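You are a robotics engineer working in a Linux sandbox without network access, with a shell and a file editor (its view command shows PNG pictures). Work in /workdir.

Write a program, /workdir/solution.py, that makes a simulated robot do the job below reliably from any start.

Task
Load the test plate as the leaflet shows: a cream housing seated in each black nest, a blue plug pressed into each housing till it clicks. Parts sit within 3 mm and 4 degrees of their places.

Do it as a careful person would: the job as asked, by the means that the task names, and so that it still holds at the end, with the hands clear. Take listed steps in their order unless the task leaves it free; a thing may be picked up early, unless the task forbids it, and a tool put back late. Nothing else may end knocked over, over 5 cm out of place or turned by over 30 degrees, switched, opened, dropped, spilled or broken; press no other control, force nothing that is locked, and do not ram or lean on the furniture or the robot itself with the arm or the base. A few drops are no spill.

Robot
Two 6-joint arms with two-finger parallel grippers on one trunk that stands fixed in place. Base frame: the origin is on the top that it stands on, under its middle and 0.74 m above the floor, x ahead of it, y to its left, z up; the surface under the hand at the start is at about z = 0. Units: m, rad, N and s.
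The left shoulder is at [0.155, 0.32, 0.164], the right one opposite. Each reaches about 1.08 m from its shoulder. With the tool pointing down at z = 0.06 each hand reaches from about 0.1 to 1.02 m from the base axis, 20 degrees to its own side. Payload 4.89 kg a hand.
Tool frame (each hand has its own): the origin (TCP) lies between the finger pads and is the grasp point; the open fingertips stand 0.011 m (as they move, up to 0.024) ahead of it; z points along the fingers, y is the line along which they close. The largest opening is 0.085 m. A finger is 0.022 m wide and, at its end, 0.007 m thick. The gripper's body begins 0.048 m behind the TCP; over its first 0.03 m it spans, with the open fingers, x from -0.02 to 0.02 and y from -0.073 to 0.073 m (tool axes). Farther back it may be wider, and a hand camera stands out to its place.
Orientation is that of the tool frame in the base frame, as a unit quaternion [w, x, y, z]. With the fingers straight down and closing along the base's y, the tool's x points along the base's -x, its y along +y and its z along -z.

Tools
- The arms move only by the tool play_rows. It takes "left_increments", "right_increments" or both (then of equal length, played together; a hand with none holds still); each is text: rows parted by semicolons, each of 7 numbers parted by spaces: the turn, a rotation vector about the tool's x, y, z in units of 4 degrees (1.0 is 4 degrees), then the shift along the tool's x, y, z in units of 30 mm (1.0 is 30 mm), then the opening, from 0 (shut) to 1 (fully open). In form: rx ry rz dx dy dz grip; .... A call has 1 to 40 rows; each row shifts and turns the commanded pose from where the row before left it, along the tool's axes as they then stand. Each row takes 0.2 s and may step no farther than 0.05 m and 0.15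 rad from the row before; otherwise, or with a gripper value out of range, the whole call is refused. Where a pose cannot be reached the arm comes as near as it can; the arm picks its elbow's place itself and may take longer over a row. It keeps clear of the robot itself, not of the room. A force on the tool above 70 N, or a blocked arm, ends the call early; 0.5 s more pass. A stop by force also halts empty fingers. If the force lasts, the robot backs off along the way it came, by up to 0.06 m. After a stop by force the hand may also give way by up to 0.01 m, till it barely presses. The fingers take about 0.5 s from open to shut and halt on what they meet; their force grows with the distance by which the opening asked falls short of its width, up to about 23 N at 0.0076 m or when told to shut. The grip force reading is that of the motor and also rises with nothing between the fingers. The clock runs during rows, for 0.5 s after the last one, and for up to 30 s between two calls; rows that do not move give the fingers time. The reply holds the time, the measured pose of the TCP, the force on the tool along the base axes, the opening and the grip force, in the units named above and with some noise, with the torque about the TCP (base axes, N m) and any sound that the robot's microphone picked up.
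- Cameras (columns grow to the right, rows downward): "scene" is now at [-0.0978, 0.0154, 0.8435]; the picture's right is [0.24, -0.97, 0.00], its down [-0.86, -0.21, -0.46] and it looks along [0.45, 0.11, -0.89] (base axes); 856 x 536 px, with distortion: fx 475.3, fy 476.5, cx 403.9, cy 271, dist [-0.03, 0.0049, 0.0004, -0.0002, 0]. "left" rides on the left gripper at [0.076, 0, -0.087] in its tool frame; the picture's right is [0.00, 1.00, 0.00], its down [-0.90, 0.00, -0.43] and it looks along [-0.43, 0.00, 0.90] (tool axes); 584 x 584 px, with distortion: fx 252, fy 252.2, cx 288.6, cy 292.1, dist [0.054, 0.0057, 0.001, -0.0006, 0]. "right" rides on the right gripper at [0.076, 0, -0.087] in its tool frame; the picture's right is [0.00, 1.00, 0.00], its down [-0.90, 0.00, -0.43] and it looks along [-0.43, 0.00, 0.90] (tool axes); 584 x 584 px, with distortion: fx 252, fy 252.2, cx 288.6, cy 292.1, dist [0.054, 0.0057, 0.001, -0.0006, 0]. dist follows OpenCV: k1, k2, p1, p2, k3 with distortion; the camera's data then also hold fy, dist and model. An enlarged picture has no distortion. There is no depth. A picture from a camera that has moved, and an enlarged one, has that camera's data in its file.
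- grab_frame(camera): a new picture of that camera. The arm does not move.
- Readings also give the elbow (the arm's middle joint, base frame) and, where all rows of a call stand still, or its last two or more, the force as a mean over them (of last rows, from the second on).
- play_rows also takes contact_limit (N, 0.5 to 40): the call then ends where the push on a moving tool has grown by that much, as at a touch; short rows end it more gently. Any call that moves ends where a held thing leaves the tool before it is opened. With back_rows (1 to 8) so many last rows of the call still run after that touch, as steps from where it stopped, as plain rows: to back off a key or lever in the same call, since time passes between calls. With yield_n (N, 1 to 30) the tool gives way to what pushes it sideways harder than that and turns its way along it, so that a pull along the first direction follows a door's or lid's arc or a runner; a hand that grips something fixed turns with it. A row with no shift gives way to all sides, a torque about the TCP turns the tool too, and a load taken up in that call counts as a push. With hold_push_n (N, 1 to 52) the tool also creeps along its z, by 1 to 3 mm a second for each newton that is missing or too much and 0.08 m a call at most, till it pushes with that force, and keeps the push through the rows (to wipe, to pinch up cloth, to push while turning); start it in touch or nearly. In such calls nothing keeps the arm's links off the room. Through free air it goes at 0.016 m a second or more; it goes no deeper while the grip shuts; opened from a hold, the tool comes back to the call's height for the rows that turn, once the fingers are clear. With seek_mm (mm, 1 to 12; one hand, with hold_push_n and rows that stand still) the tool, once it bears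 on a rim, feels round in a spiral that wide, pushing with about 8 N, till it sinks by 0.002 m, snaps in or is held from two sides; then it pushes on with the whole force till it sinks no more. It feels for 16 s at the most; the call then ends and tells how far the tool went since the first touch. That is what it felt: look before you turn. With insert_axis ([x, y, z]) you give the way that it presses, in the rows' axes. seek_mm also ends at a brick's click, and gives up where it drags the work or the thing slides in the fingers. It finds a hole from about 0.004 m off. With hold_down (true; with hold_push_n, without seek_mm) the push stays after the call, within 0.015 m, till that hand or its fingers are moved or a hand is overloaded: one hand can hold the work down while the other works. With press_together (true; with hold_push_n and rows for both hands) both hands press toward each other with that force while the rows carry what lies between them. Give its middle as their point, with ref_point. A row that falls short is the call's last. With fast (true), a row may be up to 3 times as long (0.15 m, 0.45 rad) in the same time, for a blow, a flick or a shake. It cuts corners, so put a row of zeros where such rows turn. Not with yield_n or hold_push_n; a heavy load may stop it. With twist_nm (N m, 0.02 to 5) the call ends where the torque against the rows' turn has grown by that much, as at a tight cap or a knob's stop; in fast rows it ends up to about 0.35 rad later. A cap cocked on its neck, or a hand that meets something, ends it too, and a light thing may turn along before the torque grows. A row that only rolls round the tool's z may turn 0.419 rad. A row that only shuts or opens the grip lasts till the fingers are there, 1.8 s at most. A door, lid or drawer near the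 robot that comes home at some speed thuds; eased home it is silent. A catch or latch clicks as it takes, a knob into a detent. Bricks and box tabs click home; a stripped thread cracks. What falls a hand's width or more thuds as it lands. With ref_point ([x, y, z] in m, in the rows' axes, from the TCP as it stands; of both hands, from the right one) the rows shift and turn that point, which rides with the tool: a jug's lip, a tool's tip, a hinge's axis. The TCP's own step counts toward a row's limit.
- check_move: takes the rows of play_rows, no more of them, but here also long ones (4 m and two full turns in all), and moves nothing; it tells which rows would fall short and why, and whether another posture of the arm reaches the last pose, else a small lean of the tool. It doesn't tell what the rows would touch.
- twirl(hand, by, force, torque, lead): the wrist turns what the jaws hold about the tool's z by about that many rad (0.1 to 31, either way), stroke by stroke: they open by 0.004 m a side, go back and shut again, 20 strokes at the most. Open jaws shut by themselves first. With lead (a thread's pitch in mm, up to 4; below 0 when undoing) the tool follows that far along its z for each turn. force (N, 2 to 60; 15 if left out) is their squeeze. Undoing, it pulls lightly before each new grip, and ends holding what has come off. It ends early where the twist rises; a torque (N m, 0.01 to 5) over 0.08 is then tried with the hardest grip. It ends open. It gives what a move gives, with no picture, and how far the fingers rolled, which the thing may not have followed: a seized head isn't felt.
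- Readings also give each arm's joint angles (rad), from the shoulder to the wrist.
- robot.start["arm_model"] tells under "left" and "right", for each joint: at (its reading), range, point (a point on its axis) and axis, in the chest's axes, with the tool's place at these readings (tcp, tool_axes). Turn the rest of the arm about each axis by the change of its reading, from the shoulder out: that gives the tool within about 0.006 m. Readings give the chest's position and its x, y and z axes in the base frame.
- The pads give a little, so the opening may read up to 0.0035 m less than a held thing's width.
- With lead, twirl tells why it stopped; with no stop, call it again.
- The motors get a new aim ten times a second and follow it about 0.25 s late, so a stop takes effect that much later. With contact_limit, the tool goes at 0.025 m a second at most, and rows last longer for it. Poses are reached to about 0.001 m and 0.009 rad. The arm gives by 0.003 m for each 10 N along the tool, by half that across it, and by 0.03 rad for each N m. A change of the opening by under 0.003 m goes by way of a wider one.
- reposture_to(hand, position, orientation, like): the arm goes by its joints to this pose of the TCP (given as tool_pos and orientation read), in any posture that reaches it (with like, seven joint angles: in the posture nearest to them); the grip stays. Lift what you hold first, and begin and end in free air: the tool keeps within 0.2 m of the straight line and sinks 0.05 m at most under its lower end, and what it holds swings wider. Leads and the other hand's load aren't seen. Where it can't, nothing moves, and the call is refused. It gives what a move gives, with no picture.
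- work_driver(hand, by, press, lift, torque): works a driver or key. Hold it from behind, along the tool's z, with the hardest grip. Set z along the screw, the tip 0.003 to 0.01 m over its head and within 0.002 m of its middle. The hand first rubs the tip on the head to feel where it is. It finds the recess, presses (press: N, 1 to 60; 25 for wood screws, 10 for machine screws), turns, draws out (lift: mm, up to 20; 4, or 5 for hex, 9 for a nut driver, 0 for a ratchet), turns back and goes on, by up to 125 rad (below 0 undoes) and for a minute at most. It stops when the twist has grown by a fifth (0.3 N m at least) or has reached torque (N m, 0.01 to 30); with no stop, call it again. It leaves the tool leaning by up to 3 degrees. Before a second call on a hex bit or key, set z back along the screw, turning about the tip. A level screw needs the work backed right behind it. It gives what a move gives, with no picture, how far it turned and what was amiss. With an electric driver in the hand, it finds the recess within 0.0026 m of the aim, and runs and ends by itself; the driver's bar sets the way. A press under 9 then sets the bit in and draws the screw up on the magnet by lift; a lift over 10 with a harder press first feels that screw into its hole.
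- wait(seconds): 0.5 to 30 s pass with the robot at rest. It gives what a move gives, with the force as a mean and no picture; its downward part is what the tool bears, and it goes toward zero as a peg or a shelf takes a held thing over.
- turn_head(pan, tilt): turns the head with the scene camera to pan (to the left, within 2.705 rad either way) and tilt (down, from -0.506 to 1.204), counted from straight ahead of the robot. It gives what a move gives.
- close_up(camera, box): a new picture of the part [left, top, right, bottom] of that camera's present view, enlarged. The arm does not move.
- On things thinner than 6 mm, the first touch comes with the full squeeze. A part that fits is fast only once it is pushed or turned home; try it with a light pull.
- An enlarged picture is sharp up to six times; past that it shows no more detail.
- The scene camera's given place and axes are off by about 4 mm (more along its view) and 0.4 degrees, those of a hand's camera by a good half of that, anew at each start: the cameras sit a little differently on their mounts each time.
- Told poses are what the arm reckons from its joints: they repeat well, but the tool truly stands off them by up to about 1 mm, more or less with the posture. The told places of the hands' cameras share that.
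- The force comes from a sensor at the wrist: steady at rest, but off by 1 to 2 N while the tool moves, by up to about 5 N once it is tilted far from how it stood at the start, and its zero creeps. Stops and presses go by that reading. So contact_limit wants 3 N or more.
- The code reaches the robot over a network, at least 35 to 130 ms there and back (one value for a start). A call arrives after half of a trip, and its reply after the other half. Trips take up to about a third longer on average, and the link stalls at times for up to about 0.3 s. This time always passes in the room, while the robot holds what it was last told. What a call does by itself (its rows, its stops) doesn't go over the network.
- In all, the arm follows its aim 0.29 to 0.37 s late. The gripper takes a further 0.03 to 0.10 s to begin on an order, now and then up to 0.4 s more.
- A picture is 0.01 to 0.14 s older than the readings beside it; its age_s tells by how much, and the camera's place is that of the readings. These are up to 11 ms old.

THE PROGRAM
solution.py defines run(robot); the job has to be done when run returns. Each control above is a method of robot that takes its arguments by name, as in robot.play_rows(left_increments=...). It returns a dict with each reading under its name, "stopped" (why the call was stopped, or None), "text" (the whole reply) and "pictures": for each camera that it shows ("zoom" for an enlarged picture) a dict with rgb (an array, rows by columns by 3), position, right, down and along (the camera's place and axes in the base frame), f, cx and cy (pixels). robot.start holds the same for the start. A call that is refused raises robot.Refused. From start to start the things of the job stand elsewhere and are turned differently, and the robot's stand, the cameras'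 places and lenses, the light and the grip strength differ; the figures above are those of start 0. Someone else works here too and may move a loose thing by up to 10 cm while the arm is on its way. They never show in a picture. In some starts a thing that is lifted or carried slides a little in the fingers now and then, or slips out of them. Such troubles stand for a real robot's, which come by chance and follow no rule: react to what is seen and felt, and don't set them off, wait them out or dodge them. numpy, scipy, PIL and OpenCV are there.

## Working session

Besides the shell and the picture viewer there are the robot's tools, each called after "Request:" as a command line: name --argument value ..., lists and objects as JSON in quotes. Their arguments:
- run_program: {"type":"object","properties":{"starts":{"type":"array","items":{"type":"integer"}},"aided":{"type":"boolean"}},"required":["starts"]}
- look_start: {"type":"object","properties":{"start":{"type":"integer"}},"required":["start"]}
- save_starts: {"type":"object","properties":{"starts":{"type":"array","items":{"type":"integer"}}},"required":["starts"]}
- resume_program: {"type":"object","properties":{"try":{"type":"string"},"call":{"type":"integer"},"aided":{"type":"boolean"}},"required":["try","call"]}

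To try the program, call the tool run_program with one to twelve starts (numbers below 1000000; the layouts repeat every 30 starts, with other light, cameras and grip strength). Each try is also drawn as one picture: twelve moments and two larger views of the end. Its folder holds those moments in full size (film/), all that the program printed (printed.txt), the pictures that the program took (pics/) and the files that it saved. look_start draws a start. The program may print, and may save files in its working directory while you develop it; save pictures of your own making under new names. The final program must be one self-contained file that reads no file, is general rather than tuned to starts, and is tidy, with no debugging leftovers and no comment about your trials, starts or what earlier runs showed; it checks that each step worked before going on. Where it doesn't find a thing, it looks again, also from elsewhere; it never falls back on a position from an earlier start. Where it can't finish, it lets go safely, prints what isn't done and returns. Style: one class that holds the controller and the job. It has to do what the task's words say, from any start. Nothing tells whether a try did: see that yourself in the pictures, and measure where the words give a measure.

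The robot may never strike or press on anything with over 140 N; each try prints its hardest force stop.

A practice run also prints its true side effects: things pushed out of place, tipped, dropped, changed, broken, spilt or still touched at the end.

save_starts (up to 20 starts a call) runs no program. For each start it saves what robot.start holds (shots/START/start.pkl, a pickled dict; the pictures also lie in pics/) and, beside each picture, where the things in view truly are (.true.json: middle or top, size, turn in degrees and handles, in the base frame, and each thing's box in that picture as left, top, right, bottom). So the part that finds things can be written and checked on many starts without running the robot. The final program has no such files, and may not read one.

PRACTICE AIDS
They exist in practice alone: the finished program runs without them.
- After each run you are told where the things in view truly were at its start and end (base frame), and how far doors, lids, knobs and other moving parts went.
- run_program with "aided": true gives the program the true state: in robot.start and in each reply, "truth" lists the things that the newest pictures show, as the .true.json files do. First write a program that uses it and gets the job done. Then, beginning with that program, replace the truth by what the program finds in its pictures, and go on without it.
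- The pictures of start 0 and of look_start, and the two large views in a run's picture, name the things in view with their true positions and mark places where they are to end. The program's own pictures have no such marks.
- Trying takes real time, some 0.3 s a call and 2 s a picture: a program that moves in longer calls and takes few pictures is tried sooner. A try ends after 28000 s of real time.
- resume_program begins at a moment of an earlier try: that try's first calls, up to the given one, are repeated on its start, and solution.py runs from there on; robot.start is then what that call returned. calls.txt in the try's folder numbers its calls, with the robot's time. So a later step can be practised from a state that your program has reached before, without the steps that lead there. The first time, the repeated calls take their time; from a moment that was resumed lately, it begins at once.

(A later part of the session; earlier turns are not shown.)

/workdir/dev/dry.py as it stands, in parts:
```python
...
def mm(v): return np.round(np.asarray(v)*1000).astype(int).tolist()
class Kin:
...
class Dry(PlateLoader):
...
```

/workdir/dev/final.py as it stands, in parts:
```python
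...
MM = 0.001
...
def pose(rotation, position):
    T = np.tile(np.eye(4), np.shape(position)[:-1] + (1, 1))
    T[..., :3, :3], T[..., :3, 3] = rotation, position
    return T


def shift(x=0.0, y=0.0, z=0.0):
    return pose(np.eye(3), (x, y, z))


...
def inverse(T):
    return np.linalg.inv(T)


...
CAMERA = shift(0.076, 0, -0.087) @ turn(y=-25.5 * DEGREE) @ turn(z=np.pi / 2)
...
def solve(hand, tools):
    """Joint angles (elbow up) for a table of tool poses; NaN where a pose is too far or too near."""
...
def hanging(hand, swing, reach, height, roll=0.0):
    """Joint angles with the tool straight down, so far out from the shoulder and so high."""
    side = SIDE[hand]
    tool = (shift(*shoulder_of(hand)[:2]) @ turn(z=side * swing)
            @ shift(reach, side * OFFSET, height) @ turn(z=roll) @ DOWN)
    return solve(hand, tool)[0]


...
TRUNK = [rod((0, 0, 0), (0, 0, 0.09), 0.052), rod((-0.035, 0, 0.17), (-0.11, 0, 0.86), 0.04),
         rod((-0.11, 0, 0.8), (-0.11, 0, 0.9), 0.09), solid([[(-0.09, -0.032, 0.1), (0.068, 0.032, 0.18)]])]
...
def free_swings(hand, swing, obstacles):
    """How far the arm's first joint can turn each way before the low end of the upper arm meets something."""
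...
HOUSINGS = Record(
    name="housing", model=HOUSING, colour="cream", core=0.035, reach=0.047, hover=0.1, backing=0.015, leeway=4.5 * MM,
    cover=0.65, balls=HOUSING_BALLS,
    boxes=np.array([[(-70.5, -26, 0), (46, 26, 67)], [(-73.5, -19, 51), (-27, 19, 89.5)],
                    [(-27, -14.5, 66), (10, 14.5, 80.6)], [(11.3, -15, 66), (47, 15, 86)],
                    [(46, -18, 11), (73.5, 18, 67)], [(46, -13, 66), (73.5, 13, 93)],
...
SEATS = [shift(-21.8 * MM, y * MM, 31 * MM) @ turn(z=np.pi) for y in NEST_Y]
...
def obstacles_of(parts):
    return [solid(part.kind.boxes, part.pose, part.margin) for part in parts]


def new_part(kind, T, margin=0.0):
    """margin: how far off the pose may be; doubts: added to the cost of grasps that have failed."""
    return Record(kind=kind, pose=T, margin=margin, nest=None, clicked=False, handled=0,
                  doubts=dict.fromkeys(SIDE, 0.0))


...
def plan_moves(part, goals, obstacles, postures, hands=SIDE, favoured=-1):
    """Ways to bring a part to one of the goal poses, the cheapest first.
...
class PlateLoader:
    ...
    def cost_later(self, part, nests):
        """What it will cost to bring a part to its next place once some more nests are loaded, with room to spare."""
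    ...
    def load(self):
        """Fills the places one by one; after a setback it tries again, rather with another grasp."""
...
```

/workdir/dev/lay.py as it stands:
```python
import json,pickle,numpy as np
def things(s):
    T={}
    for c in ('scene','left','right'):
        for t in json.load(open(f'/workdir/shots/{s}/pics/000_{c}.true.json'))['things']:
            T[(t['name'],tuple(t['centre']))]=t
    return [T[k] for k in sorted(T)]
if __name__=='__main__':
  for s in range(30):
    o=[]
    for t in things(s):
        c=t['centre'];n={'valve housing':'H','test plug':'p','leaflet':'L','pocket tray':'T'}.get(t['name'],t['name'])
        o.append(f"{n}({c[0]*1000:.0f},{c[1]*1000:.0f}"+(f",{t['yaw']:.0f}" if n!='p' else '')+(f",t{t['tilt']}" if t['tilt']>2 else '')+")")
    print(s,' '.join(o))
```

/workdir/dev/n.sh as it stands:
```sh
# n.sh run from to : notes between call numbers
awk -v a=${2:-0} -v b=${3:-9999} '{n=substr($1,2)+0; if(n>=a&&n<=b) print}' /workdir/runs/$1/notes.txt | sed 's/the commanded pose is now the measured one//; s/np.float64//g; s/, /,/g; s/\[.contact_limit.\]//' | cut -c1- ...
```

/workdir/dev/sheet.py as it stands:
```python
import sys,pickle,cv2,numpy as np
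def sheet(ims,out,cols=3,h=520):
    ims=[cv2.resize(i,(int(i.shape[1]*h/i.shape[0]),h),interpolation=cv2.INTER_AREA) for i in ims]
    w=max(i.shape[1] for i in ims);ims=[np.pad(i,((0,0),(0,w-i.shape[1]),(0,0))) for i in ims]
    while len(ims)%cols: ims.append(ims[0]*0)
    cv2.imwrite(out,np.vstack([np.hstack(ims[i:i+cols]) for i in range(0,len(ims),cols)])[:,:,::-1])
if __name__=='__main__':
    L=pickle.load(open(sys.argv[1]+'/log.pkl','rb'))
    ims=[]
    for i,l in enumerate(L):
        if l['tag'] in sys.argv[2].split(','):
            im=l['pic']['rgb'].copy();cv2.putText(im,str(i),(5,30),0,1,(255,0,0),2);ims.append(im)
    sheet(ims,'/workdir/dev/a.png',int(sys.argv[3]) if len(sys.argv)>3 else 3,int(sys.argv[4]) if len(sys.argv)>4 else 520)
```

```bash
cd /workdir; ls runs/042_start172/pics | grep png | tr '\n' ' '; echo; cat dev/mont.py; sh dev/n.sh 043_start172 0 70 200
```

```text
000_left.png 000_right.png 000_scene.png 008_left.png 012_left.png 014_scene.png 019_right.png 023_right.png 027_right.png 032_left.png 037_left.png 046_left.png 054_left.png 058_left.png 066_left.png 074_left.png 079_left.png 080_zoom.png 083_left.png 084_zoom.png 088_left.png 089_zoom.png 094_left.png 098_left.png 099_zoom.png 102_left.png 103_zoom.png 106_left.png 107_zoom.png 112_left.png 116_left.png 117_zoom.png 120_left.png 121_zoom.png 124_left.png 125_zoom.png 
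import pickle,cv2,numpy as np,json
for g in range(5):
    ims=[]
    for s in range(g*6,g*6+6):
        d=pickle.load(open(f'shots/{s}/start.pkl','rb'))
        im=d['pictures']['scene']['rgb'][:,:,::-1].copy()
        cv2.putText(im,str(s),(10,40),0,1.3,(0,0,255),3)
        ims.append(im)
    cv2.imwrite(f'dev/m{g}.png',np.vstack([np.hstack(ims[i:i+2]) for i in (0,2,4)]))
for s in range(30):
    T={}
    for c in ('scene','left','right'):
        for t in json.load(open(f'shots/{s}/pics/000_{c}.true.json'))['things']:
            T[(t['name'],tuple(t['centre']))]=t
    d=pickle.load(open(f'shots/{s}/start.pkl','rb'))
    print('==',s,d['left_tool_pos'],d['right_tool_pos'],d['head pan, tilt'])
    for k in sorted(T):
        t=T[k]; print('   ',t['name'],t['centre'],t['yaw'],t['tilt'],t['foot_top_z'], t['size'] if 'hous' not in t['name'] and 'test plug' not in t['name'] else '')
[18 t44] plate [304.8,364.9,-0.0] 0.3 True leaflet [571.1,402.2,0.0]
[18 t44] mounts {'left': ([0.2,0.9,-3.4],0.84),'right': ([1.3,-0.8,-0.7],0.84)}
[18 t44] identify [0.44,0.39,0.41,0.6,0.53,0.39]
[18 t44] found housing[300.4,664.8,63.7] y-81.3 t0.4 | err[1.4,-2.2,3.7] y-81.0 t0
[18 t44] found housing[203.9,653.5,62.4] y-81.3 t1.5 | err[0.9,1.5,2.4] y-81.0 t0
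[18 t44] found housing[109.9,638.2,63.0] y-81.6 t0.7 | err[1.9,1.2,3.0] y-81.0 t0
[18 t44] found plug[114.4,262.0,11.6] y-0.2 t2.6 | err[-1.6,1.0,-1.4] y8.0 t0
[18 t44] found plug[118.6,139.4,4.3] y0.0 t0.3 | err[-2.4,0.4,-8.7] y-38.0 t0
[18 t44] found plug[406.9,390.2,11.7] y-0.1 t1.1 | err[1.9,-1.8,-1.3] y-114.0 t0
[21 t66] plate [304.7,365.5,-0.0] 0.1 True leaflet [465.5,388.9,0.5]
[21 t66] mounts {'left': ([0.2,0.9,-3.4],0.84),'right': ([1.3,-0.8,-0.7],0.84)}
[21 t66] MOVE left housing [109.7,638.8] > None [-20.0,140.0] cost 1.04 lean 14 g118 13.7s
[26 t94] again housing[108.8,636.7,61.0] y-81.1 t1.4 | err[0.8,-0.3,1.0] y-81.0 t0 ([0.54],[])
[29 t103]   grip 0.0492
[34 t118] held housing[-30.6,150.3,101.5] y135.2 t1.3 | err[-0.6,0.3,-0.5] y135.0 t1 0.81 moved [-2.1,0.2,5.0] [ 0. -1. -0.]
[36 t127]   stop left [-0.4,-0.4,5.4] [0.8,-0.5,-0.3] [] 
[40 t132] again housing[-21.2,139.8,51.6] y135.1 t0.8 | err[-0.2,-0.2,-0.4] y135.0 t0 ([0.55],[])
[40 t132] MOVE left housing [203.0,654.4] > 0 [282.7,475.4] cost 0.86 lean 14 g118 5.4s
[43 t145] again housing[204.4,651.6,60.0] y-81.1 t0.9 | err[1.4,-0.4,-0.0] y-81.0 t0 ([0.57],[])
[46 t155]   grip 0.0487
[50 t163] held housing[269.5,475.7,136.6] y-179.9 t1.6 | err[-0.5,-0.3,-1.4] y-180.0 t1 0.77 moved [-2.7,-0.0,0.8] [-0.3 -1.6  0.1]
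[50 t163] plate [305.1,364.9] -0.13 [0.77]
[53 t173]   stop left [-0.3,0.2,4.1] [0.4,0.7,-1.8] [] 
[57 t177] plate [305.7,364.6] -0.08 [0.75]
[57 t177] place housing[283.4,475.1,83.2] y-179.9 t0.0 | err[0.4,-0.9,0.2] y-180.0 t0 0.55 0.98
[57 t177] MOVE left housing [300.4,665.1] > 1 [283.9,364.7] cost 0.66 lean 0 g5 4.0s
[60 t188] again housing[299.7,665.4,60.0] y-81.3 t1.1 | err[0.7,-1.6,-0.0] y-81.0 t0 ([0.46],[])
[63 t197]   grip 0.0487
[67 t206] held housing[268.6,365.6,137.6] y179.6 t1.8 | err[-0.4,-0.4,-1.4] y180.0 t1 0.79 moved [-2.4,-0.2,1.3] [ 0.1 -1.9  0.3]
[67 t206] plate [305.8,364.9] -0.29 [0.71]
[70 t216]   stop left [0.8,-0.3,3.1] [0.5,0.5,0.0] [] 
```

```bash
cd /workdir/dev; wc -l dry.py rp.py mkst.py lay.py; cat dry.py; cat ../runs/042_start172/pics/074_left.json | head -c 900; head -50 ../runs/042_start172/calls.txt | tr '\n' ';'
```

```text
   92 dry.py
   54 rp.py
   19 mkst.py
   14 lay.py
  179 total
# dry.py SRC OUT SEEDS(a:b) DROP(0/1) [layouts]: planner-only simulation with noisy poses
import sys,pickle,time,io,contextlib
exec(open(sys.argv[1]).read())
def mm(v): return np.round(np.asarray(v)*1000).astype(int).tolist()
class Kin:
    class Refused(Exception): pass
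    def __init__(s,r): s.start=s.r=dict(r);s.n=0
    def play_rows(s,**a):
        s.n+=1
        h='left' if 'left_increments' in a else 'right';w,x,y,z=s.r[h+'_orientation'];T=pose(Rotation.from_quat([x,y,z,w]).as_matrix(),s.r[h+'_tool_pos'])
        for row in a[h+'_increments'].split(';'):
            v=np.array(row.split(),float);T=T@pose(turn(*v[:3]*4*DEGREE)[:3,:3],v[3:6]*.03)
        x,y,z,w=Rotation.from_matrix(T[:3,:3]).as_quat()
        s.r={**s.r,h+'_orientation':[w,x,y,z],h+'_tool_pos':T[:3,3],h+'_opening':max(v[6]*WIDEST,s.width),'stopped':None,'text':''};return s.r
    width=0
class Dry(PlateLoader):
    def noisy(s,T,kind,xy,z,deg,dz=0):
        c=place(T,kind.model.middle);n=s.rng.normal
        return shift(n()*xy*MM,n()*xy*MM,(n()*z+dz)*MM)@turn_about(c,n(size=3)*deg*DEGREE)@T
    def look(s,camera): return Record(eye=(s.tool(camera)@CAMERA)[:3,3])
    def search_parts(s):
        for p in s.lost: p.pose,p.margin,p.nest=s.noisy(p.true,p.kind,1.5,2,2),ROUGH,None;s.parts.append(p)
        s.lost=[]
    def find_again(s,p,c):
        p.pose,p.margin=s.noisy(p.true,p.kind,.6,.6,.5),MM
    def measure_placed(s,p,v): p.pose=p.true;return p.pose,1
    def is_in_place(s,p,v): return True
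    def measure_held(s,v,needed=True): s.held.part.pose=s.tool(s.held.hand)@s.held.pose
    def take_hold(s,m):
        s.robot.width=m.part.kind.grasps.width[m.first]-MM;s.true_gap(m);super().take_hold(m)
    def true_gap(s,m):
        G=m.part.kind.grasps;b=carried(G.open[m.first],m.part.pose@G.tool[m.first])
        g=room_gaps(b[:,:3],b[:,3],s.fixtures+[solid(p.kind.boxes,p.true) for p in s.parts if p is not m.part]).min()
        if g<0: s.log.append(f'gap{g*1000:.0f}')
    def let_go(s):
        s.robot.width=0;p=s.held.part;super().let_go();p.true=p.pose
        if s.seating is not None:
            n=s.rng.normal;p.true=s.plate@SEATS[s.seating]@shift(n()*.7*MM-.3*MM,n()*.8*MM)@turn(z=n()*.4*DEGREE);p.pose=shift(n()*.5*MM-.9*MM,n()*.4*MM)@p.true
        s.seating=None
    seating=None
    def seat_housing(s,nest,v): s.seating=nest;s.bring(s.place_of(HOUSINGS,nest),.02)
    def press_plug(s,nest,v): s.bring(spun_like(s.place_of(PLUGS,nest),s.tool(s.held.hand)@s.held.pose),.02);s.held.part.clicked=True
    def choose_move(s):
        s.depth+=1
        try: m=super().choose_move()
        finally: s.depth-=1
        if not s.depth: s.log.append('-' if m is None else f"{m.hand[0]}{m.part.kind.name[0].upper()}{'*' if m.nest is None else m.nest}:{m.cost:.1f}")
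        return m
    depth=0
    def push(s,m):
        p=m.pushed;s.log.append(f'PUSH{m.hand[0]}{mm(middle_of(p)[:2])}>{mm(place(m.goal,p.kind.model.middle)[:2])}'.replace(' ',''))
        p.true=shift(*(m.goal-p.pose)[:3,3])@p.true;super().push(m)
    def play(s,hand,poses,**g):
        if s.falling:
            s.falling=False;k=max(1,int(s.rng.uniform(0,1)*len(poses)));super().play(hand,poses[:k])
            p=s.held.part;p.true=s.landing(p,place(s.tool(hand)@s.held.pose,p.kind.model.middle));s.lost.append(p)
            s.log.append(f'DROP{p.kind.name[0]}{mm(place(p.true,p.kind.model.middle))}up{np.round(p.true[2,:3],1).tolist()}'.replace(' ',''))
            s.robot.width=0;return super().play(hand,[s.tool(hand)])
        return super().play(hand,poses,**g)
    falling=False
    def travel(s,hand,goal):
        if s.held:
            s.carries+=1;s.falling=s.carries==s.dropat
        try: super().travel(hand,goal)
        finally: s.falling=False
    def landing(s,p,c):
        kind,rng=p.kind,s.rng;room=TRUNK+s.fixtures+[solid(o.kind.boxes,o.true) for o in s.parts if o is not p]+[rod(shoulder_of(h)*(1,1,0),shoulder_of(h),.075) for h in SIDE]
        pts=kind.model.edges[::3,:3]
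        for k in range(5000):
            if kind is HOUSINGS: R=[turn(),turn(y=-10.5*DEGREE),*ON_SIDE,turn(y=QUARTER)][rng.choice(5,p=[.15,.15,.32,.32,.06])]
            else: R=turn(y=rng.choice([0,57,110,180],p=[.15,.45,.35,.05])*DEGREE)
            spot=c[:2]+rng.normal(size=2)*((.03 if kind is HOUSINGS else .05)+k*1e-4)
            T=shift(*spot)@turn(z=rng.uniform(0,6.3))@lying(kind.model,1,R)[0];top=plate_top(place(inverse(s.plate),(*spot,0)));T=shift(z=top)@T
            cell=np.int32((spot[::-1]-BENCH[0,0,1::-1])/CELL)
            if top<.035 and s.allowed[tuple(cell)] and room_gaps(place(T,pts),0,room).min()>-.5*MM: return T
def one(k,seed,drop):
    d=pickle.load(open(f'/workdir/dev/lay/{k}.pkl','rb'));true=d.pop('true');j=Dry(Kin(d['reading']));vars(j).update(d)
    j.rng=np.random.default_rng([k,seed]);j.log=[];j.lost=[];j.carries=0;j.dropat=j.rng.integers(1,7) if drop else -1;j.parts=[];j.mats={}
    for n,T in true:
        kind=HOUSINGS if n=='housing' else PLUGS;p=new_part(kind,j.noisy(T,kind,1.6,3,1.5 if kind is HOUSINGS else 3,-3),ROUGH);p.true=T;j.parts.append(p)
    j.parts=[j.parts[i] for i in j.rng.permutation(6)]
    t=time.process_time();o=io.StringIO()
    with contextlib.redirect_stdout(o): j.work()
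    if j.open_places():
        d={a:v for a,v in vars(j).items() if a in vars(PlateLoader(j.robot)) and a!='robot'};d['parts']=[Record(**{**vars(p),'kind':p.kind.name}) for p in j.parts]
        pickle.dump(d,open(f'/workdir/dev/st_dry_{k}_{seed}.pkl','wb'))
    return f"{'FAIL' if j.open_places() else 'ok'} {k} {seed} {time.process_time()-t:.0f}s {' '.join(j.log)} | {o.getvalue().strip().replace(chr(10),'; ').replace('setback: ','')[:200]}"
if __name__=='__main__':
    a,b=map(int,sys.argv[3].split(':'))
    for seed in range(a,b):
        for k in map(int,sys.argv[5].split(',')) if len(sys.argv)>5 else range(30):
            print(one(k,seed,int(sys.argv[4])),file=open(sys.argv[2],'a'),flush=True)
{"position": [0.2273, 0.3659, 0.2778], "right": [0.0052, 1.0, -0.001], "down": [0.9269, -0.0045, 0.3751], "along": [0.375, -0.003, -0.9269], "f": 252.0, "cx": 288.6, "cy": 292.1, "fy": 252.2, "dist": [0.054, 0.0057, 0.001, -0.0006, 0], "model": "radial", "age_s": 0.051}1 1.1 s play_rows;2 2.2 s play_rows;3 5.5 s play_rows;4 13.4 s play_rows;5 14.5 s wait;6 14.5 s grab_frame;7 23.6 s play_rows;8 24.7 s wait;9 24.8 s grab_frame;10 25.9 s wait;11 26.0 s grab_frame;12 29.9 s play_rows;13 35.0 s play_rows;14 36.1 s wait;15 36.2 s grab_frame;16 42.7 s play_rows;17 43.7 s wait;18 43.8 s grab_frame;19 67.2 s play_rows;20 68.2 s wait;21 68.3 s grab_frame;22 92.7 s play_rows;23 95.8 s play_rows;24 96.9 s wait;25 96.9 s grab_frame;26 123.3 s play_rows;27 125.4 s play_rows;28 126.5 s wait;29 126.5 s grab_frame;30 128.5 s play_rows;31 133.4 s play_rows;32 135.3 s play_rows;33 137.4 s play_rows;34 143.4 s play_rows;35 144.4 s wait;36 144.5 s grab_frame;37 149.8 s play_rows;38 151.6 s play_rows;39 154.1 s play_rows;40 155.6 s play_rows;41 157.9 s play_rows;42 158.9 s wait;43 159.0 s grab_frame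;44 180.6 s play_rows;45 181.7 s wait;46 181.8 s grab_frame;47 184.5 s play_rows;48 189.4 s play_rows;49 191.5 s play_rows;50 193.6 s play_rows;
```

```bash
cd /workdir/dev; python - <<'E'
import cv2,numpy as np
d='../runs/042_start172/pics/'
n=['032_left','037_left','046_left','054_left','058_left','066_left','074_left','094_left','112_left']
ims=[cv2.putText(cv2.resize(cv2.imread(d+k+'.png'),(420,420)),k,(5,20),0,0.7,(0,0,255),2) for k in n]
cv2.imwrite('a.png',np.vstack([np.hstack(ims[i:i+3]) for i in (0,3,6)]))
E
```

```text
(no output)
```

View /workdir/dev/a.png

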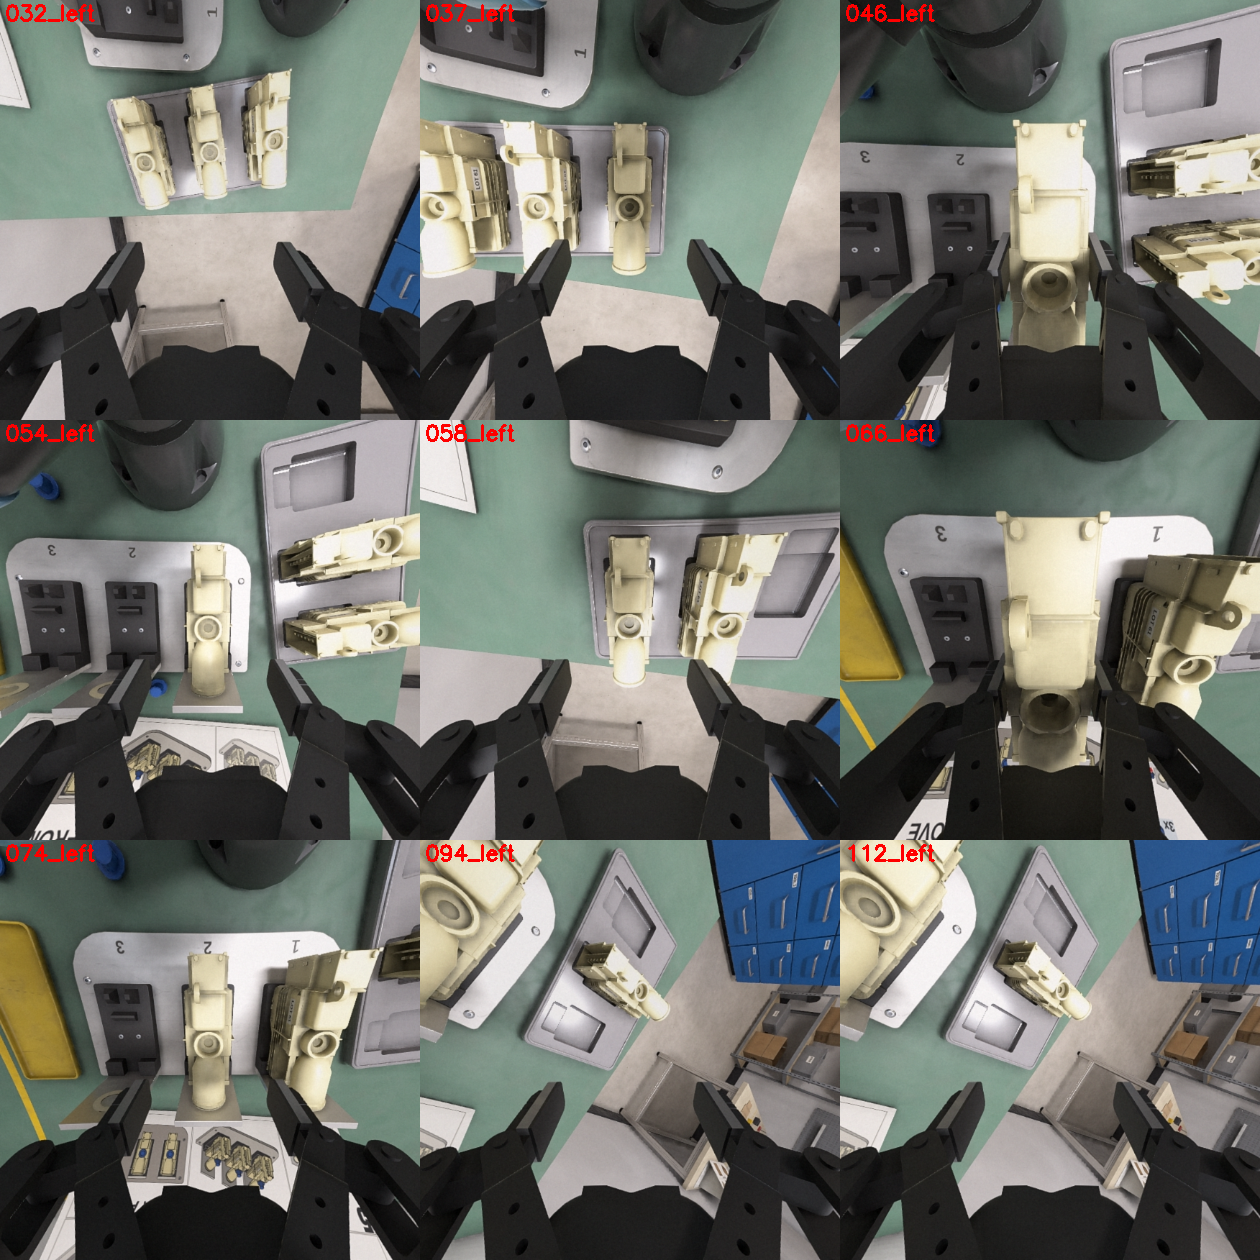

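```bash
cd /workdir/dev; cat lay.py; cat > w1.py <<'E'
import sys,json
sys.argv=['x','final.py']
exec(open('dry.py').read().split("if __name__")[0])
d=pickle.load(open('lay/22.pkl','rb'));true=d.pop('true');j=Dry(Kin(d['reading']));vars(j).update(d)
print(mm(j.plate[:3,3]),[(n,mm(T[:3,3])) for n,T in true])
def toolof(n):
    c=json.load(open(f'../runs/042_start172/pics/{n}.json'))
    return pose(np.c_[c['right'],c['down'],c['along']],c['position'])@inverse(CAMERA)
for n in ['032_left','037_left','046_left','054_left','058_left','066_left','074_left','094_left']:
    T=toolof(n);print(n,mm(T[:3,3]),solve('left',T)[0].round(2))
H=[T for n,T in true if n=='housing'];H.sort(key=lambda T:T[0,3])
for dx in (-1,0,1,2):
  for k in (1,2):
    done=[new_part(HOUSINGS,shift(x=dx*MM)@j.plate@SEATS[n],MM) for n in range(k)]
    room=TRUNK+j.fixtures+obstacles_of(done)
    post={'left':solve('left',toolof('074_left'))[0],'right':hanging('right',0,.27,.62)}
    print(dx,k,np.round(free_swings('left',post['left'][0],room),2),[ [round(m.cost,2) for m in plan_moves(new_part(HOUSINGS,T),[j.plate@SEATS[2]],room,post)[:1]] for T in H])
j.parts=[]
for T in H:
    print([round(j.cost_later(new_part(HOUSINGS,T),n),2) for n in ([0],[0,1])])
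E
python w1.py
```

```text
import json,pickle,numpy as np
def things(s):
    T={}
    for c in ('scene','left','right'):
        for t in json.load(open(f'/workdir/shots/{s}/pics/000_{c}.true.json'))['things']:
            T[(t['name'],tuple(t['centre']))]=t
    return [T[k] for k in sorted(T)]
if __name__=='__main__':
  for s in range(30):
    o=[]
    for t in things(s):
        c=t['centre'];n={'valve housing':'H','test plug':'p','leaflet':'L','pocket tray':'T'}.get(t['name'],t['name'])
        o.append(f"{n}({c[0]*1000:.0f},{c[1]*1000:.0f}"+(f",{t['yaw']:.0f}" if n!='p' else '')+(f",t{t['tilt']}" if t['tilt']>2 else '')+")")
    print(s,' '.join(o))
[303, 364, 0] [('housing', [108, 637, 8]), ('housing', [203, 652, 8]), ('housing', [299, 667, 8]), ('plug', [405, 392, 0]), ('plug', [121, 139, 0]), ('plug', [116, 261, 0])]
032_left [219, 709, 276] [-1.44 -0.39  2.05  1.57  1.63  0.14]
037_left [104, 661, 169] [-1.92 -0.5   2.35  1.6   1.61 -0.19]
046_left [265, 476, 150] [-0.72 -0.59  2.46  1.67  1.74 -0.69]
054_left [309, 476, 191] [-0.61 -0.46  2.28  1.6   1.72 -0.59]
058_left [299, 672, 165] [-1.21 -0.34  2.32  2.    1.57  0.51]
066_left [277, 365, 140] [-0.4  -0.8   2.57  1.77  1.57 -0.4 ]
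074_left [298, 365, 186] [-0.33 -0.68  2.41  1.67  1.59 -0.34]
094_left [328, 585, 234] [-0.53 -0.28  2.18  1.71  2.2   0.32]
-1 1 [-1.29  2.9 ] [[], [], [np.float64(0.28)]]
-1 2 [-0.61  2.9 ] [[], [], []]
0 1 [-1.29  2.9 ] [[], [], [np.float64(0.28)]]
0 2 [-0.62  2.9 ] [[], [], []]
1 1 [-1.29  2.9 ] [[], [], [np.float64(0.28)]]
1 2 [-0.63  2.9 ] [[], [], []]
2 1 [-1.29  2.9 ] [[], [], [np.float64(0.28)]]
2 2 [-0.63  2.9 ] [[], [], []]
[5.0, 5.0]
[5.0, 5.0]
[np.float64(0.74), 5.0]
```

```bash
cd /workdir/dev; rm -f x1.log x2.log; (OMP_NUM_THREADS=1 timeout 280 python dry.py final.py x1.log 100:104 0 22 &  OMP_NUM_THREADS=1 timeout 280 python dry.py final.py x2.log 104:108 0 22; wait); cat x1.log x2.log; grep -h " 22 " d0.log d1.log d2.log | head
```

```text
ok 22 100 41s lH*:1.0 lH0:0.8 lH1:0.7 lH2:1.2 lP0:1.0 lP1:0.6 rP2:0.6 | 
ok 22 101 36s lH*:0.9 lH0:0.8 lH1:0.7 lH2:1.2 lP0:1.0 lP1:0.6 rP2:0.5 | 
ok 22 102 61s lH*:1.0 lH0:0.8 lH*:0.2 lH1:0.7 lH2:0.3 lP0:1.1 lP2:0.5 rP1:0.5 | 
ok 22 103 35s lH*:0.9 lH0:0.7 lH1:0.7 lH2:1.2 lP0:1.0 rP1:0.8 rP2:0.4 | 
ok 22 104 39s lH*:0.9 lH0:0.8 lH1:0.7 lH2:1.2 lP0:1.1 rP2:0.6 rP1:0.3 | 
ok 22 105 41s lH*:0.9 lH0:0.8 lH1:0.7 lH2:1.2 lP0:1.1 rP1:0.6 rP2:0.4 | 
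ok 22 106 38s lH*:0.9 lH0:0.7 lH1:0.7 lH2:1.2 lP0:1.1 rP1:0.6 rP2:0.3 | 
ok 22 107 34s lH*:0.9 lH0:0.8 lH1:0.7 lH2:1.2 lP0:1.0 rP1:0.8 rP2:0.3 | 
ok 22 0 34s lH*:0.9 lH0:0.8 lH1:0.7 lH2:1.2 lP0:1.1 rP1:0.6 rP2:0.3 | 
ok 22 1 57s lH*:0.9 lH0:0.8 lH1:0.7 lH2:1.2 lP0:1.2 lP2:0.6 DROPp[368,172,12]up[-0.9,0.0,-0.3] lP*:2.1 lP2:2.0 rP1:0.4 | the plug has slipped out
ok 22 3 54s lH*:0.5 lH0:0.8 lH*:0.2 lH1:0.7 DROPh[270,355,82]up[0.0,0.0,1.0] rH1:0.3 lH2:0.3 lP0:0.9 rP2:0.9 lP1:0.7 | the housing has slipped out
```

```bash
cd /workdir/dev; python - <<'E'
import cv2,numpy as np
d='../runs/042_start181/pics/'
n=['123_right','129_left','130_zoom','142_left','148_right','151_right','154_right','159_left','162_left','166_right','169_right','174_left']
ims=[cv2.putText(cv2.resize(cv2.imread(d+k+'.png'),(400,400)),k,(5,20),0,0.7,(0,0,255),2) for k in n]
cv2.imwrite('b.png',np.vstack([np.hstack(ims[i:i+4]) for i in (0,4,8)]))
E
sed -n 100,135p ../runs/042_start181/calls.txt | tr '\n' ';'
```

```text
100 287.9 s grab_frame;101 301.5 s play_rows;102 303.2 s play_rows;103 308.0 s play_rows;104 309.2 s wait;105 309.3 s grab_frame;106 309.6 s close_up;107 311.2 s play_rows;108 315.6 s play_rows;109 317.0 s play_rows;110 319.3 s play_rows;111 321.7 s play_rows;112 323.1 s play_rows;113 325.1 s play_rows;114 326.8 s play_rows;115 328.6 s play_rows;116 329.7 s wait;117 329.9 s grab_frame;118 334.1 s play_rows;119 335.4 s play_rows;120 339.7 s play_rows;121 340.8 s wait;122 340.9 s grab_frame;123 343.4 s play_rows;124 344.5 s wait;125 344.6 s grab_frame;126 347.5 s play_rows;127 348.6 s wait;128 348.7 s grab_frame;129 353.5 s play_rows;130 357.1 s play_rows;131 358.2 s wait;132 358.3 s grab_frame;133 362.3 s play_rows;134 363.4 s wait;135 363.6 s grab_frame;
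```

View /workdir/dev/b.png

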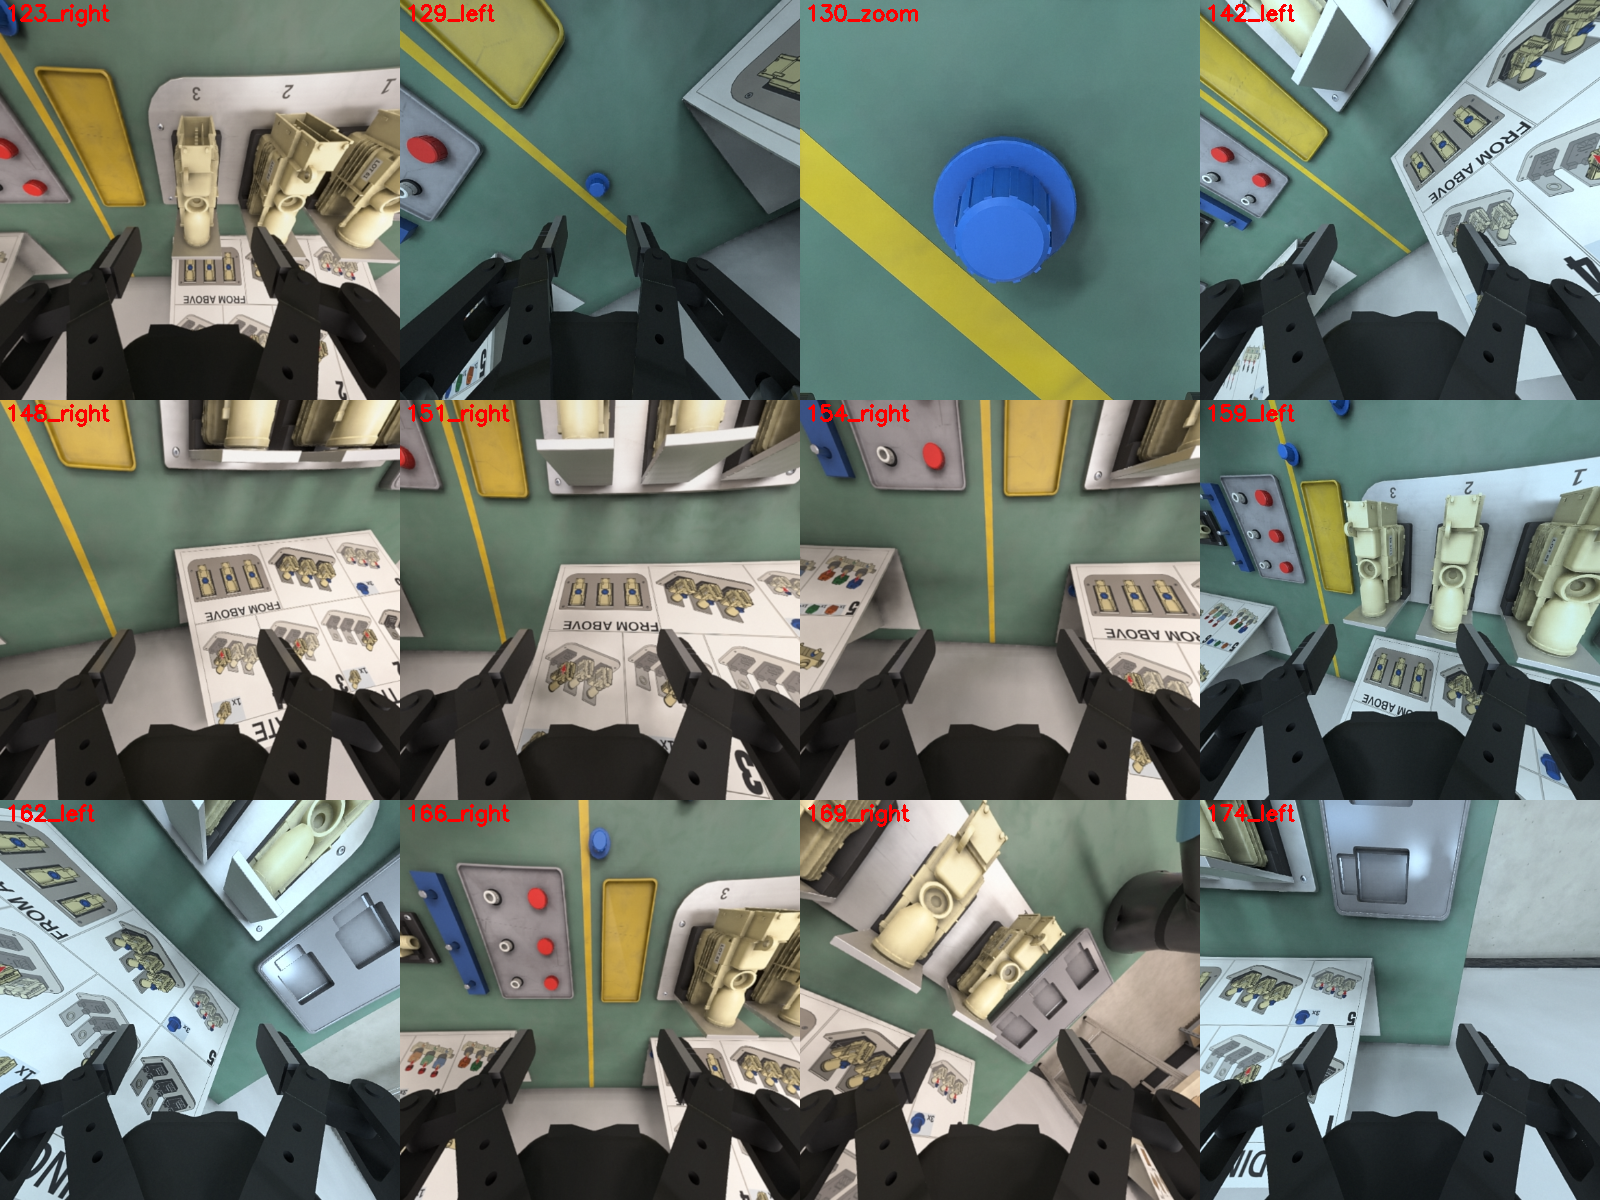

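```bash
cd /workdir/dev; python - <<'E'
import cv2,numpy as np,json,glob
d='../runs/042_start181/pics/'
out=[]
for f in sorted(glob.glob(d+'*.png')):
    if 'zoom' in f or int(f.split('/')[-1][:3])<140: continue
    c=json.load(open(f[:-3]+'json'));p=np.array([.575,-.04,.012])-c['position']
    q=np.array([p@c['right'],p@c['down'],p@c['along']])
    if q[2]<.05: continue
    u,v=q[:2]/q[2]*c['f']+(c['cx'],c['cy'])
    if 30<u<554 and 30<v<480 and c['position'][1]<-.04:
        im=cv2.copyMakeBorder(cv2.imread(f),60,60,60,60,0)[int(v):int(v)+120,int(u):int(u)+120]
        out.append(cv2.putText(cv2.resize(im,(360,360),interpolation=cv2.INTER_CUBIC),f.split('/')[-1][:9]+str(np.round(c['position'],2)),(3,15),0,.45,(0,0,255),1))
print(len(out));out=(out+[out[0]*0]*8)[:8]
cv2.imwrite('b.png',np.vstack([np.hstack(out[i:i+4]) for i in (0,4)]))
E
```

```text
11
```

View /workdir/dev/b.png

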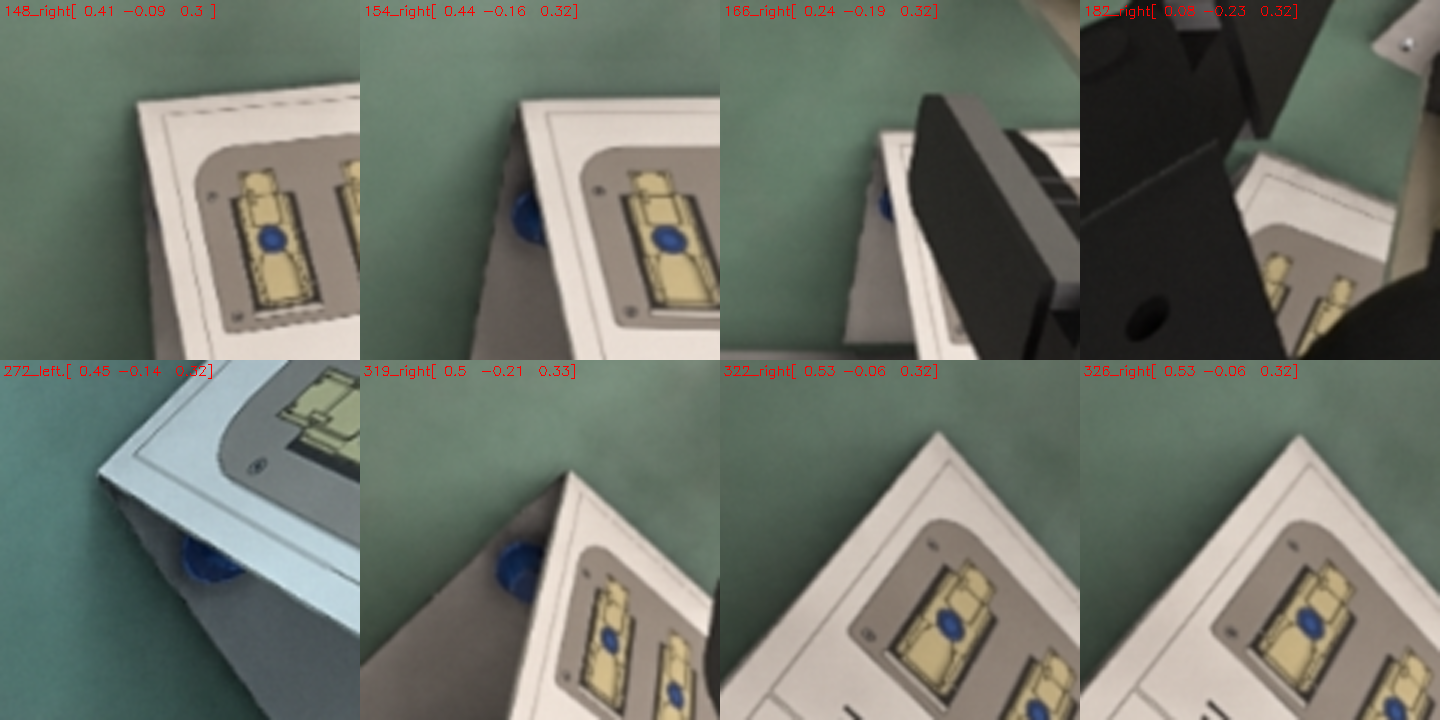

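```bash
cd /workdir/dev; cat rp.py mkst.py; head -30 ../runs/043_start172/calls.txt | tr '\n' ';'; ls ../runs/043_start172/pics | grep png | head -14 | tr '\n' ' '; for r in 042 043; do for n in 008_left 019_right 023_right 027_right; do python -c "import json;print(json.load(open('../runs/${r}_start172/pics/$n.json'))['position'])"; done; done
```

```text
# offline helpers: load a tap, rebuild views, draw overlays
import sys,pickle,glob
sys.path.insert(0,'/workdir/dev')
exec(open('/workdir/dev/final.py').read())
from sheet import sheet
def heading(T): return np.arctan2(T[1, 0], T[0, 0])
def load(run):
    d=glob.glob(f'/workdir/runs/{run}*')[0];return pickle.load(open(d+'/tap.pkl','rb'))
def decode(r):
    r=dict(r)
    if r.get('pictures'): r['pictures']={c:{**p,'rgb':cv2.imdecode(p['rgb'],1)} for c,p in r['pictures'].items()}
    return r
def tool_of(r,h):
    w,x,y,z=r[h+'_orientation'];return pose(Rotation.from_quat([x,y,z,w]).as_matrix(),r[h+'_tool_pos'])
def state(L,i):
    while 'left_tool_pos' not in L[i][2]: i-=1
    return L[i][2]
def campose(p): return pose(Rotation.from_matrix(np.c_[p['right'],p['down'],p['along']]).as_matrix(),p['position'])
_M={}
def mount(L,h):
    if (id(L),h) not in _M:
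        I=[i for i,(n,a,r) in enumerate(L[:24]) if n=='start' or (n=='grab_frame' and a['camera']==h)][:3]
        m=max((find_mount(make_view(decode(L[i][2])['pictures'][h],MAT),tool_of(state(L,i),h)) for i in I),key=lambda m:m.agreement);m.L=L;_M[id(L),h]=m
    return _M[id(L),h]
def view_at(L,i):
    name,args,r=L[i];r=decode(r);cam=args['camera'];pic=r['pictures']['zoom' if name=='close_up' else cam]
    j=i
    while L[j][0]!='grab_frame': j-=1
    mat=mat_colour(decode(L[j][2])['pictures'][cam]['rgb']);st=state(L,i)
    v=make_view(pic,MAT if mat is None else mat)
    st=dict(st)
    if cam in SIDE:
        v.eye=place(tool_of(st,cam),mount(L,cam).eye)
    v=masked(v,[p for h in SIDE for p in robot_solids(h,tool_of(st,h),st[h+'_opening'])]);v.rgb=pic['rgb'];v.cam=cam
    v.tool=tool_of(st,cam) if cam in SIDE else None
    tr=r.get('truth') or [];v.truth=tr.get('things',[]) if isinstance(tr,dict) else tr
    return v
def hpose(t): return shift(*t['centre'])@turn(z=t['yaw']*DEGREE)@turn(y=-t['tilt']*DEGREE)@shift(*-HOUSING.middle)
def overlay(v,items,scale=2,crop=None,dim=True):
    im=cv2.resize(v.rgb,None,fx=scale,fy=scale,interpolation=cv2.INTER_CUBIC)
    if dim: im=(im*(0.6+0.4*cv2.resize(v.clear,None,fx=scale,fy=scale))[...,None]).astype(np.uint8)
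    for model,T,col in items:
        p,_=visible_edges(model,T,v,False)
        for q in project(v,p)[0]: cv2.circle(im,tuple(np.int32((q+.5)*scale*8-4)),8,col,-1,cv2.LINE_AA,3)
    if crop is not None:
        px=project(v,crop)[0];a=np.maximum(px.min(0)-25,0)*scale;b=(px.max(0)+25)*scale;im=im[int(a[1]):int(b[1]),int(a[0]):int(b[0])]
    return im
def mm(v): return np.round(np.asarray(v)*1000,1).tolist()

def job_of(name):
    d=pickle.load(open(f'/workdir/dev/st_{name}.pkl','rb'))
    j=PlateLoader(Record(start=d['reading']));vars(j).update(d)
    for p in j.parts: p.kind=HOUSINGS if p.kind=='housing' else PLUGS
    return j
# post-survey states with true part poses, one per layout
exec(open('rp.py').read())
import os
best={}
for d in sorted(glob.glob('/workdir/runs/03[1-8]*')):
    if os.path.exists(d+'/tap.pkl') and os.path.exists(d+'/notes.txt') and 'leaflet [' in open(d+'/notes.txt').read(): best[int(d.split('start')[1])%30]=d
os.makedirs('lay',exist_ok=True)
for k in sorted(best)[int(sys.argv[1])::2]:
    L=pickle.load(open(best[k]+'/tap.pkl','rb'))
    N=open(best[k]+'/notes.txt').read().split('\n');last=int([l for l in N if 'leaflet [' in l][-1].split()[0][1:])
    I=[i for i,(n,a,r) in enumerate(L[:last+1]) if n=='grab_frame'];views=[view_at(L,i) for i in I]
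    j=PlateLoader(Record(start=state(L,I[-1])));j.surveyed=j.map_bench(views)
    T={}
    for v in views:
        for t in v.truth:
            if t['name'] in('valve housing','test plug') and not any(length(np.subtract(t['centre'],c))<.01 for c in T): T[tuple(t['centre'])]=t
    parts=[('housing',hpose(t)) if 'valve' in t['name'] else ('plug',shift(*t['centre'])@shift(z=-.013)) for t in T.values()]
    d={a:v for a,v in vars(j).items() if a!='robot'};d['reading']={a:v for a,v in d['reading'].items() if a not in('pictures','truth')};d['true']=parts
    pickle.dump(d,open(f'lay/{k}.pkl','wb'));print(k,best[k][14:],j.surveyed,len(parts),flush=True)
1 1.2 s play_rows;2 2.4 s play_rows;3 5.7 s play_rows;4 13.4 s play_rows;5 14.5 s wait;6 14.6 s grab_frame;7 23.9 s play_rows;8 24.9 s wait;9 25.0 s grab_frame;10 26.2 s wait;11 26.2 s grab_frame;12 30.1 s play_rows;13 35.2 s play_rows;14 36.3 s wait;15 36.4 s grab_frame;16 42.8 s play_rows;17 43.8 s wait;18 43.9 s grab_frame;19 65.2 s play_rows;20 66.2 s wait;21 66.5 s grab_frame;22 88.2 s play_rows;23 89.5 s play_rows;24 93.2 s play_rows;25 94.3 s wait;26 94.3 s grab_frame;27 96.6 s play_rows;28 101.5 s play_rows;29 103.0 s play_rows;30 105.1 s play_rows;000_left.png 000_right.png 000_scene.png 008_left.png 012_left.png 014_scene.png 019_right.png 023_right.png 027_right.png 034_left.png 044_left.png 052_left.png 056_left.png 065_left.png [0.3471, 0.8259, 0.5052]
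[0.4648, -0.0389, 0.5061]
[0.1948, 0.1014, 0.417]
[0.3319, 0.369, 0.34]
[0.3468, 0.8258, 0.5059]
[0.4651, -0.0387, 0.5072]
[0.194, 0.101, 0.4156]
[0.3317, 0.3693, 0.3392]
```

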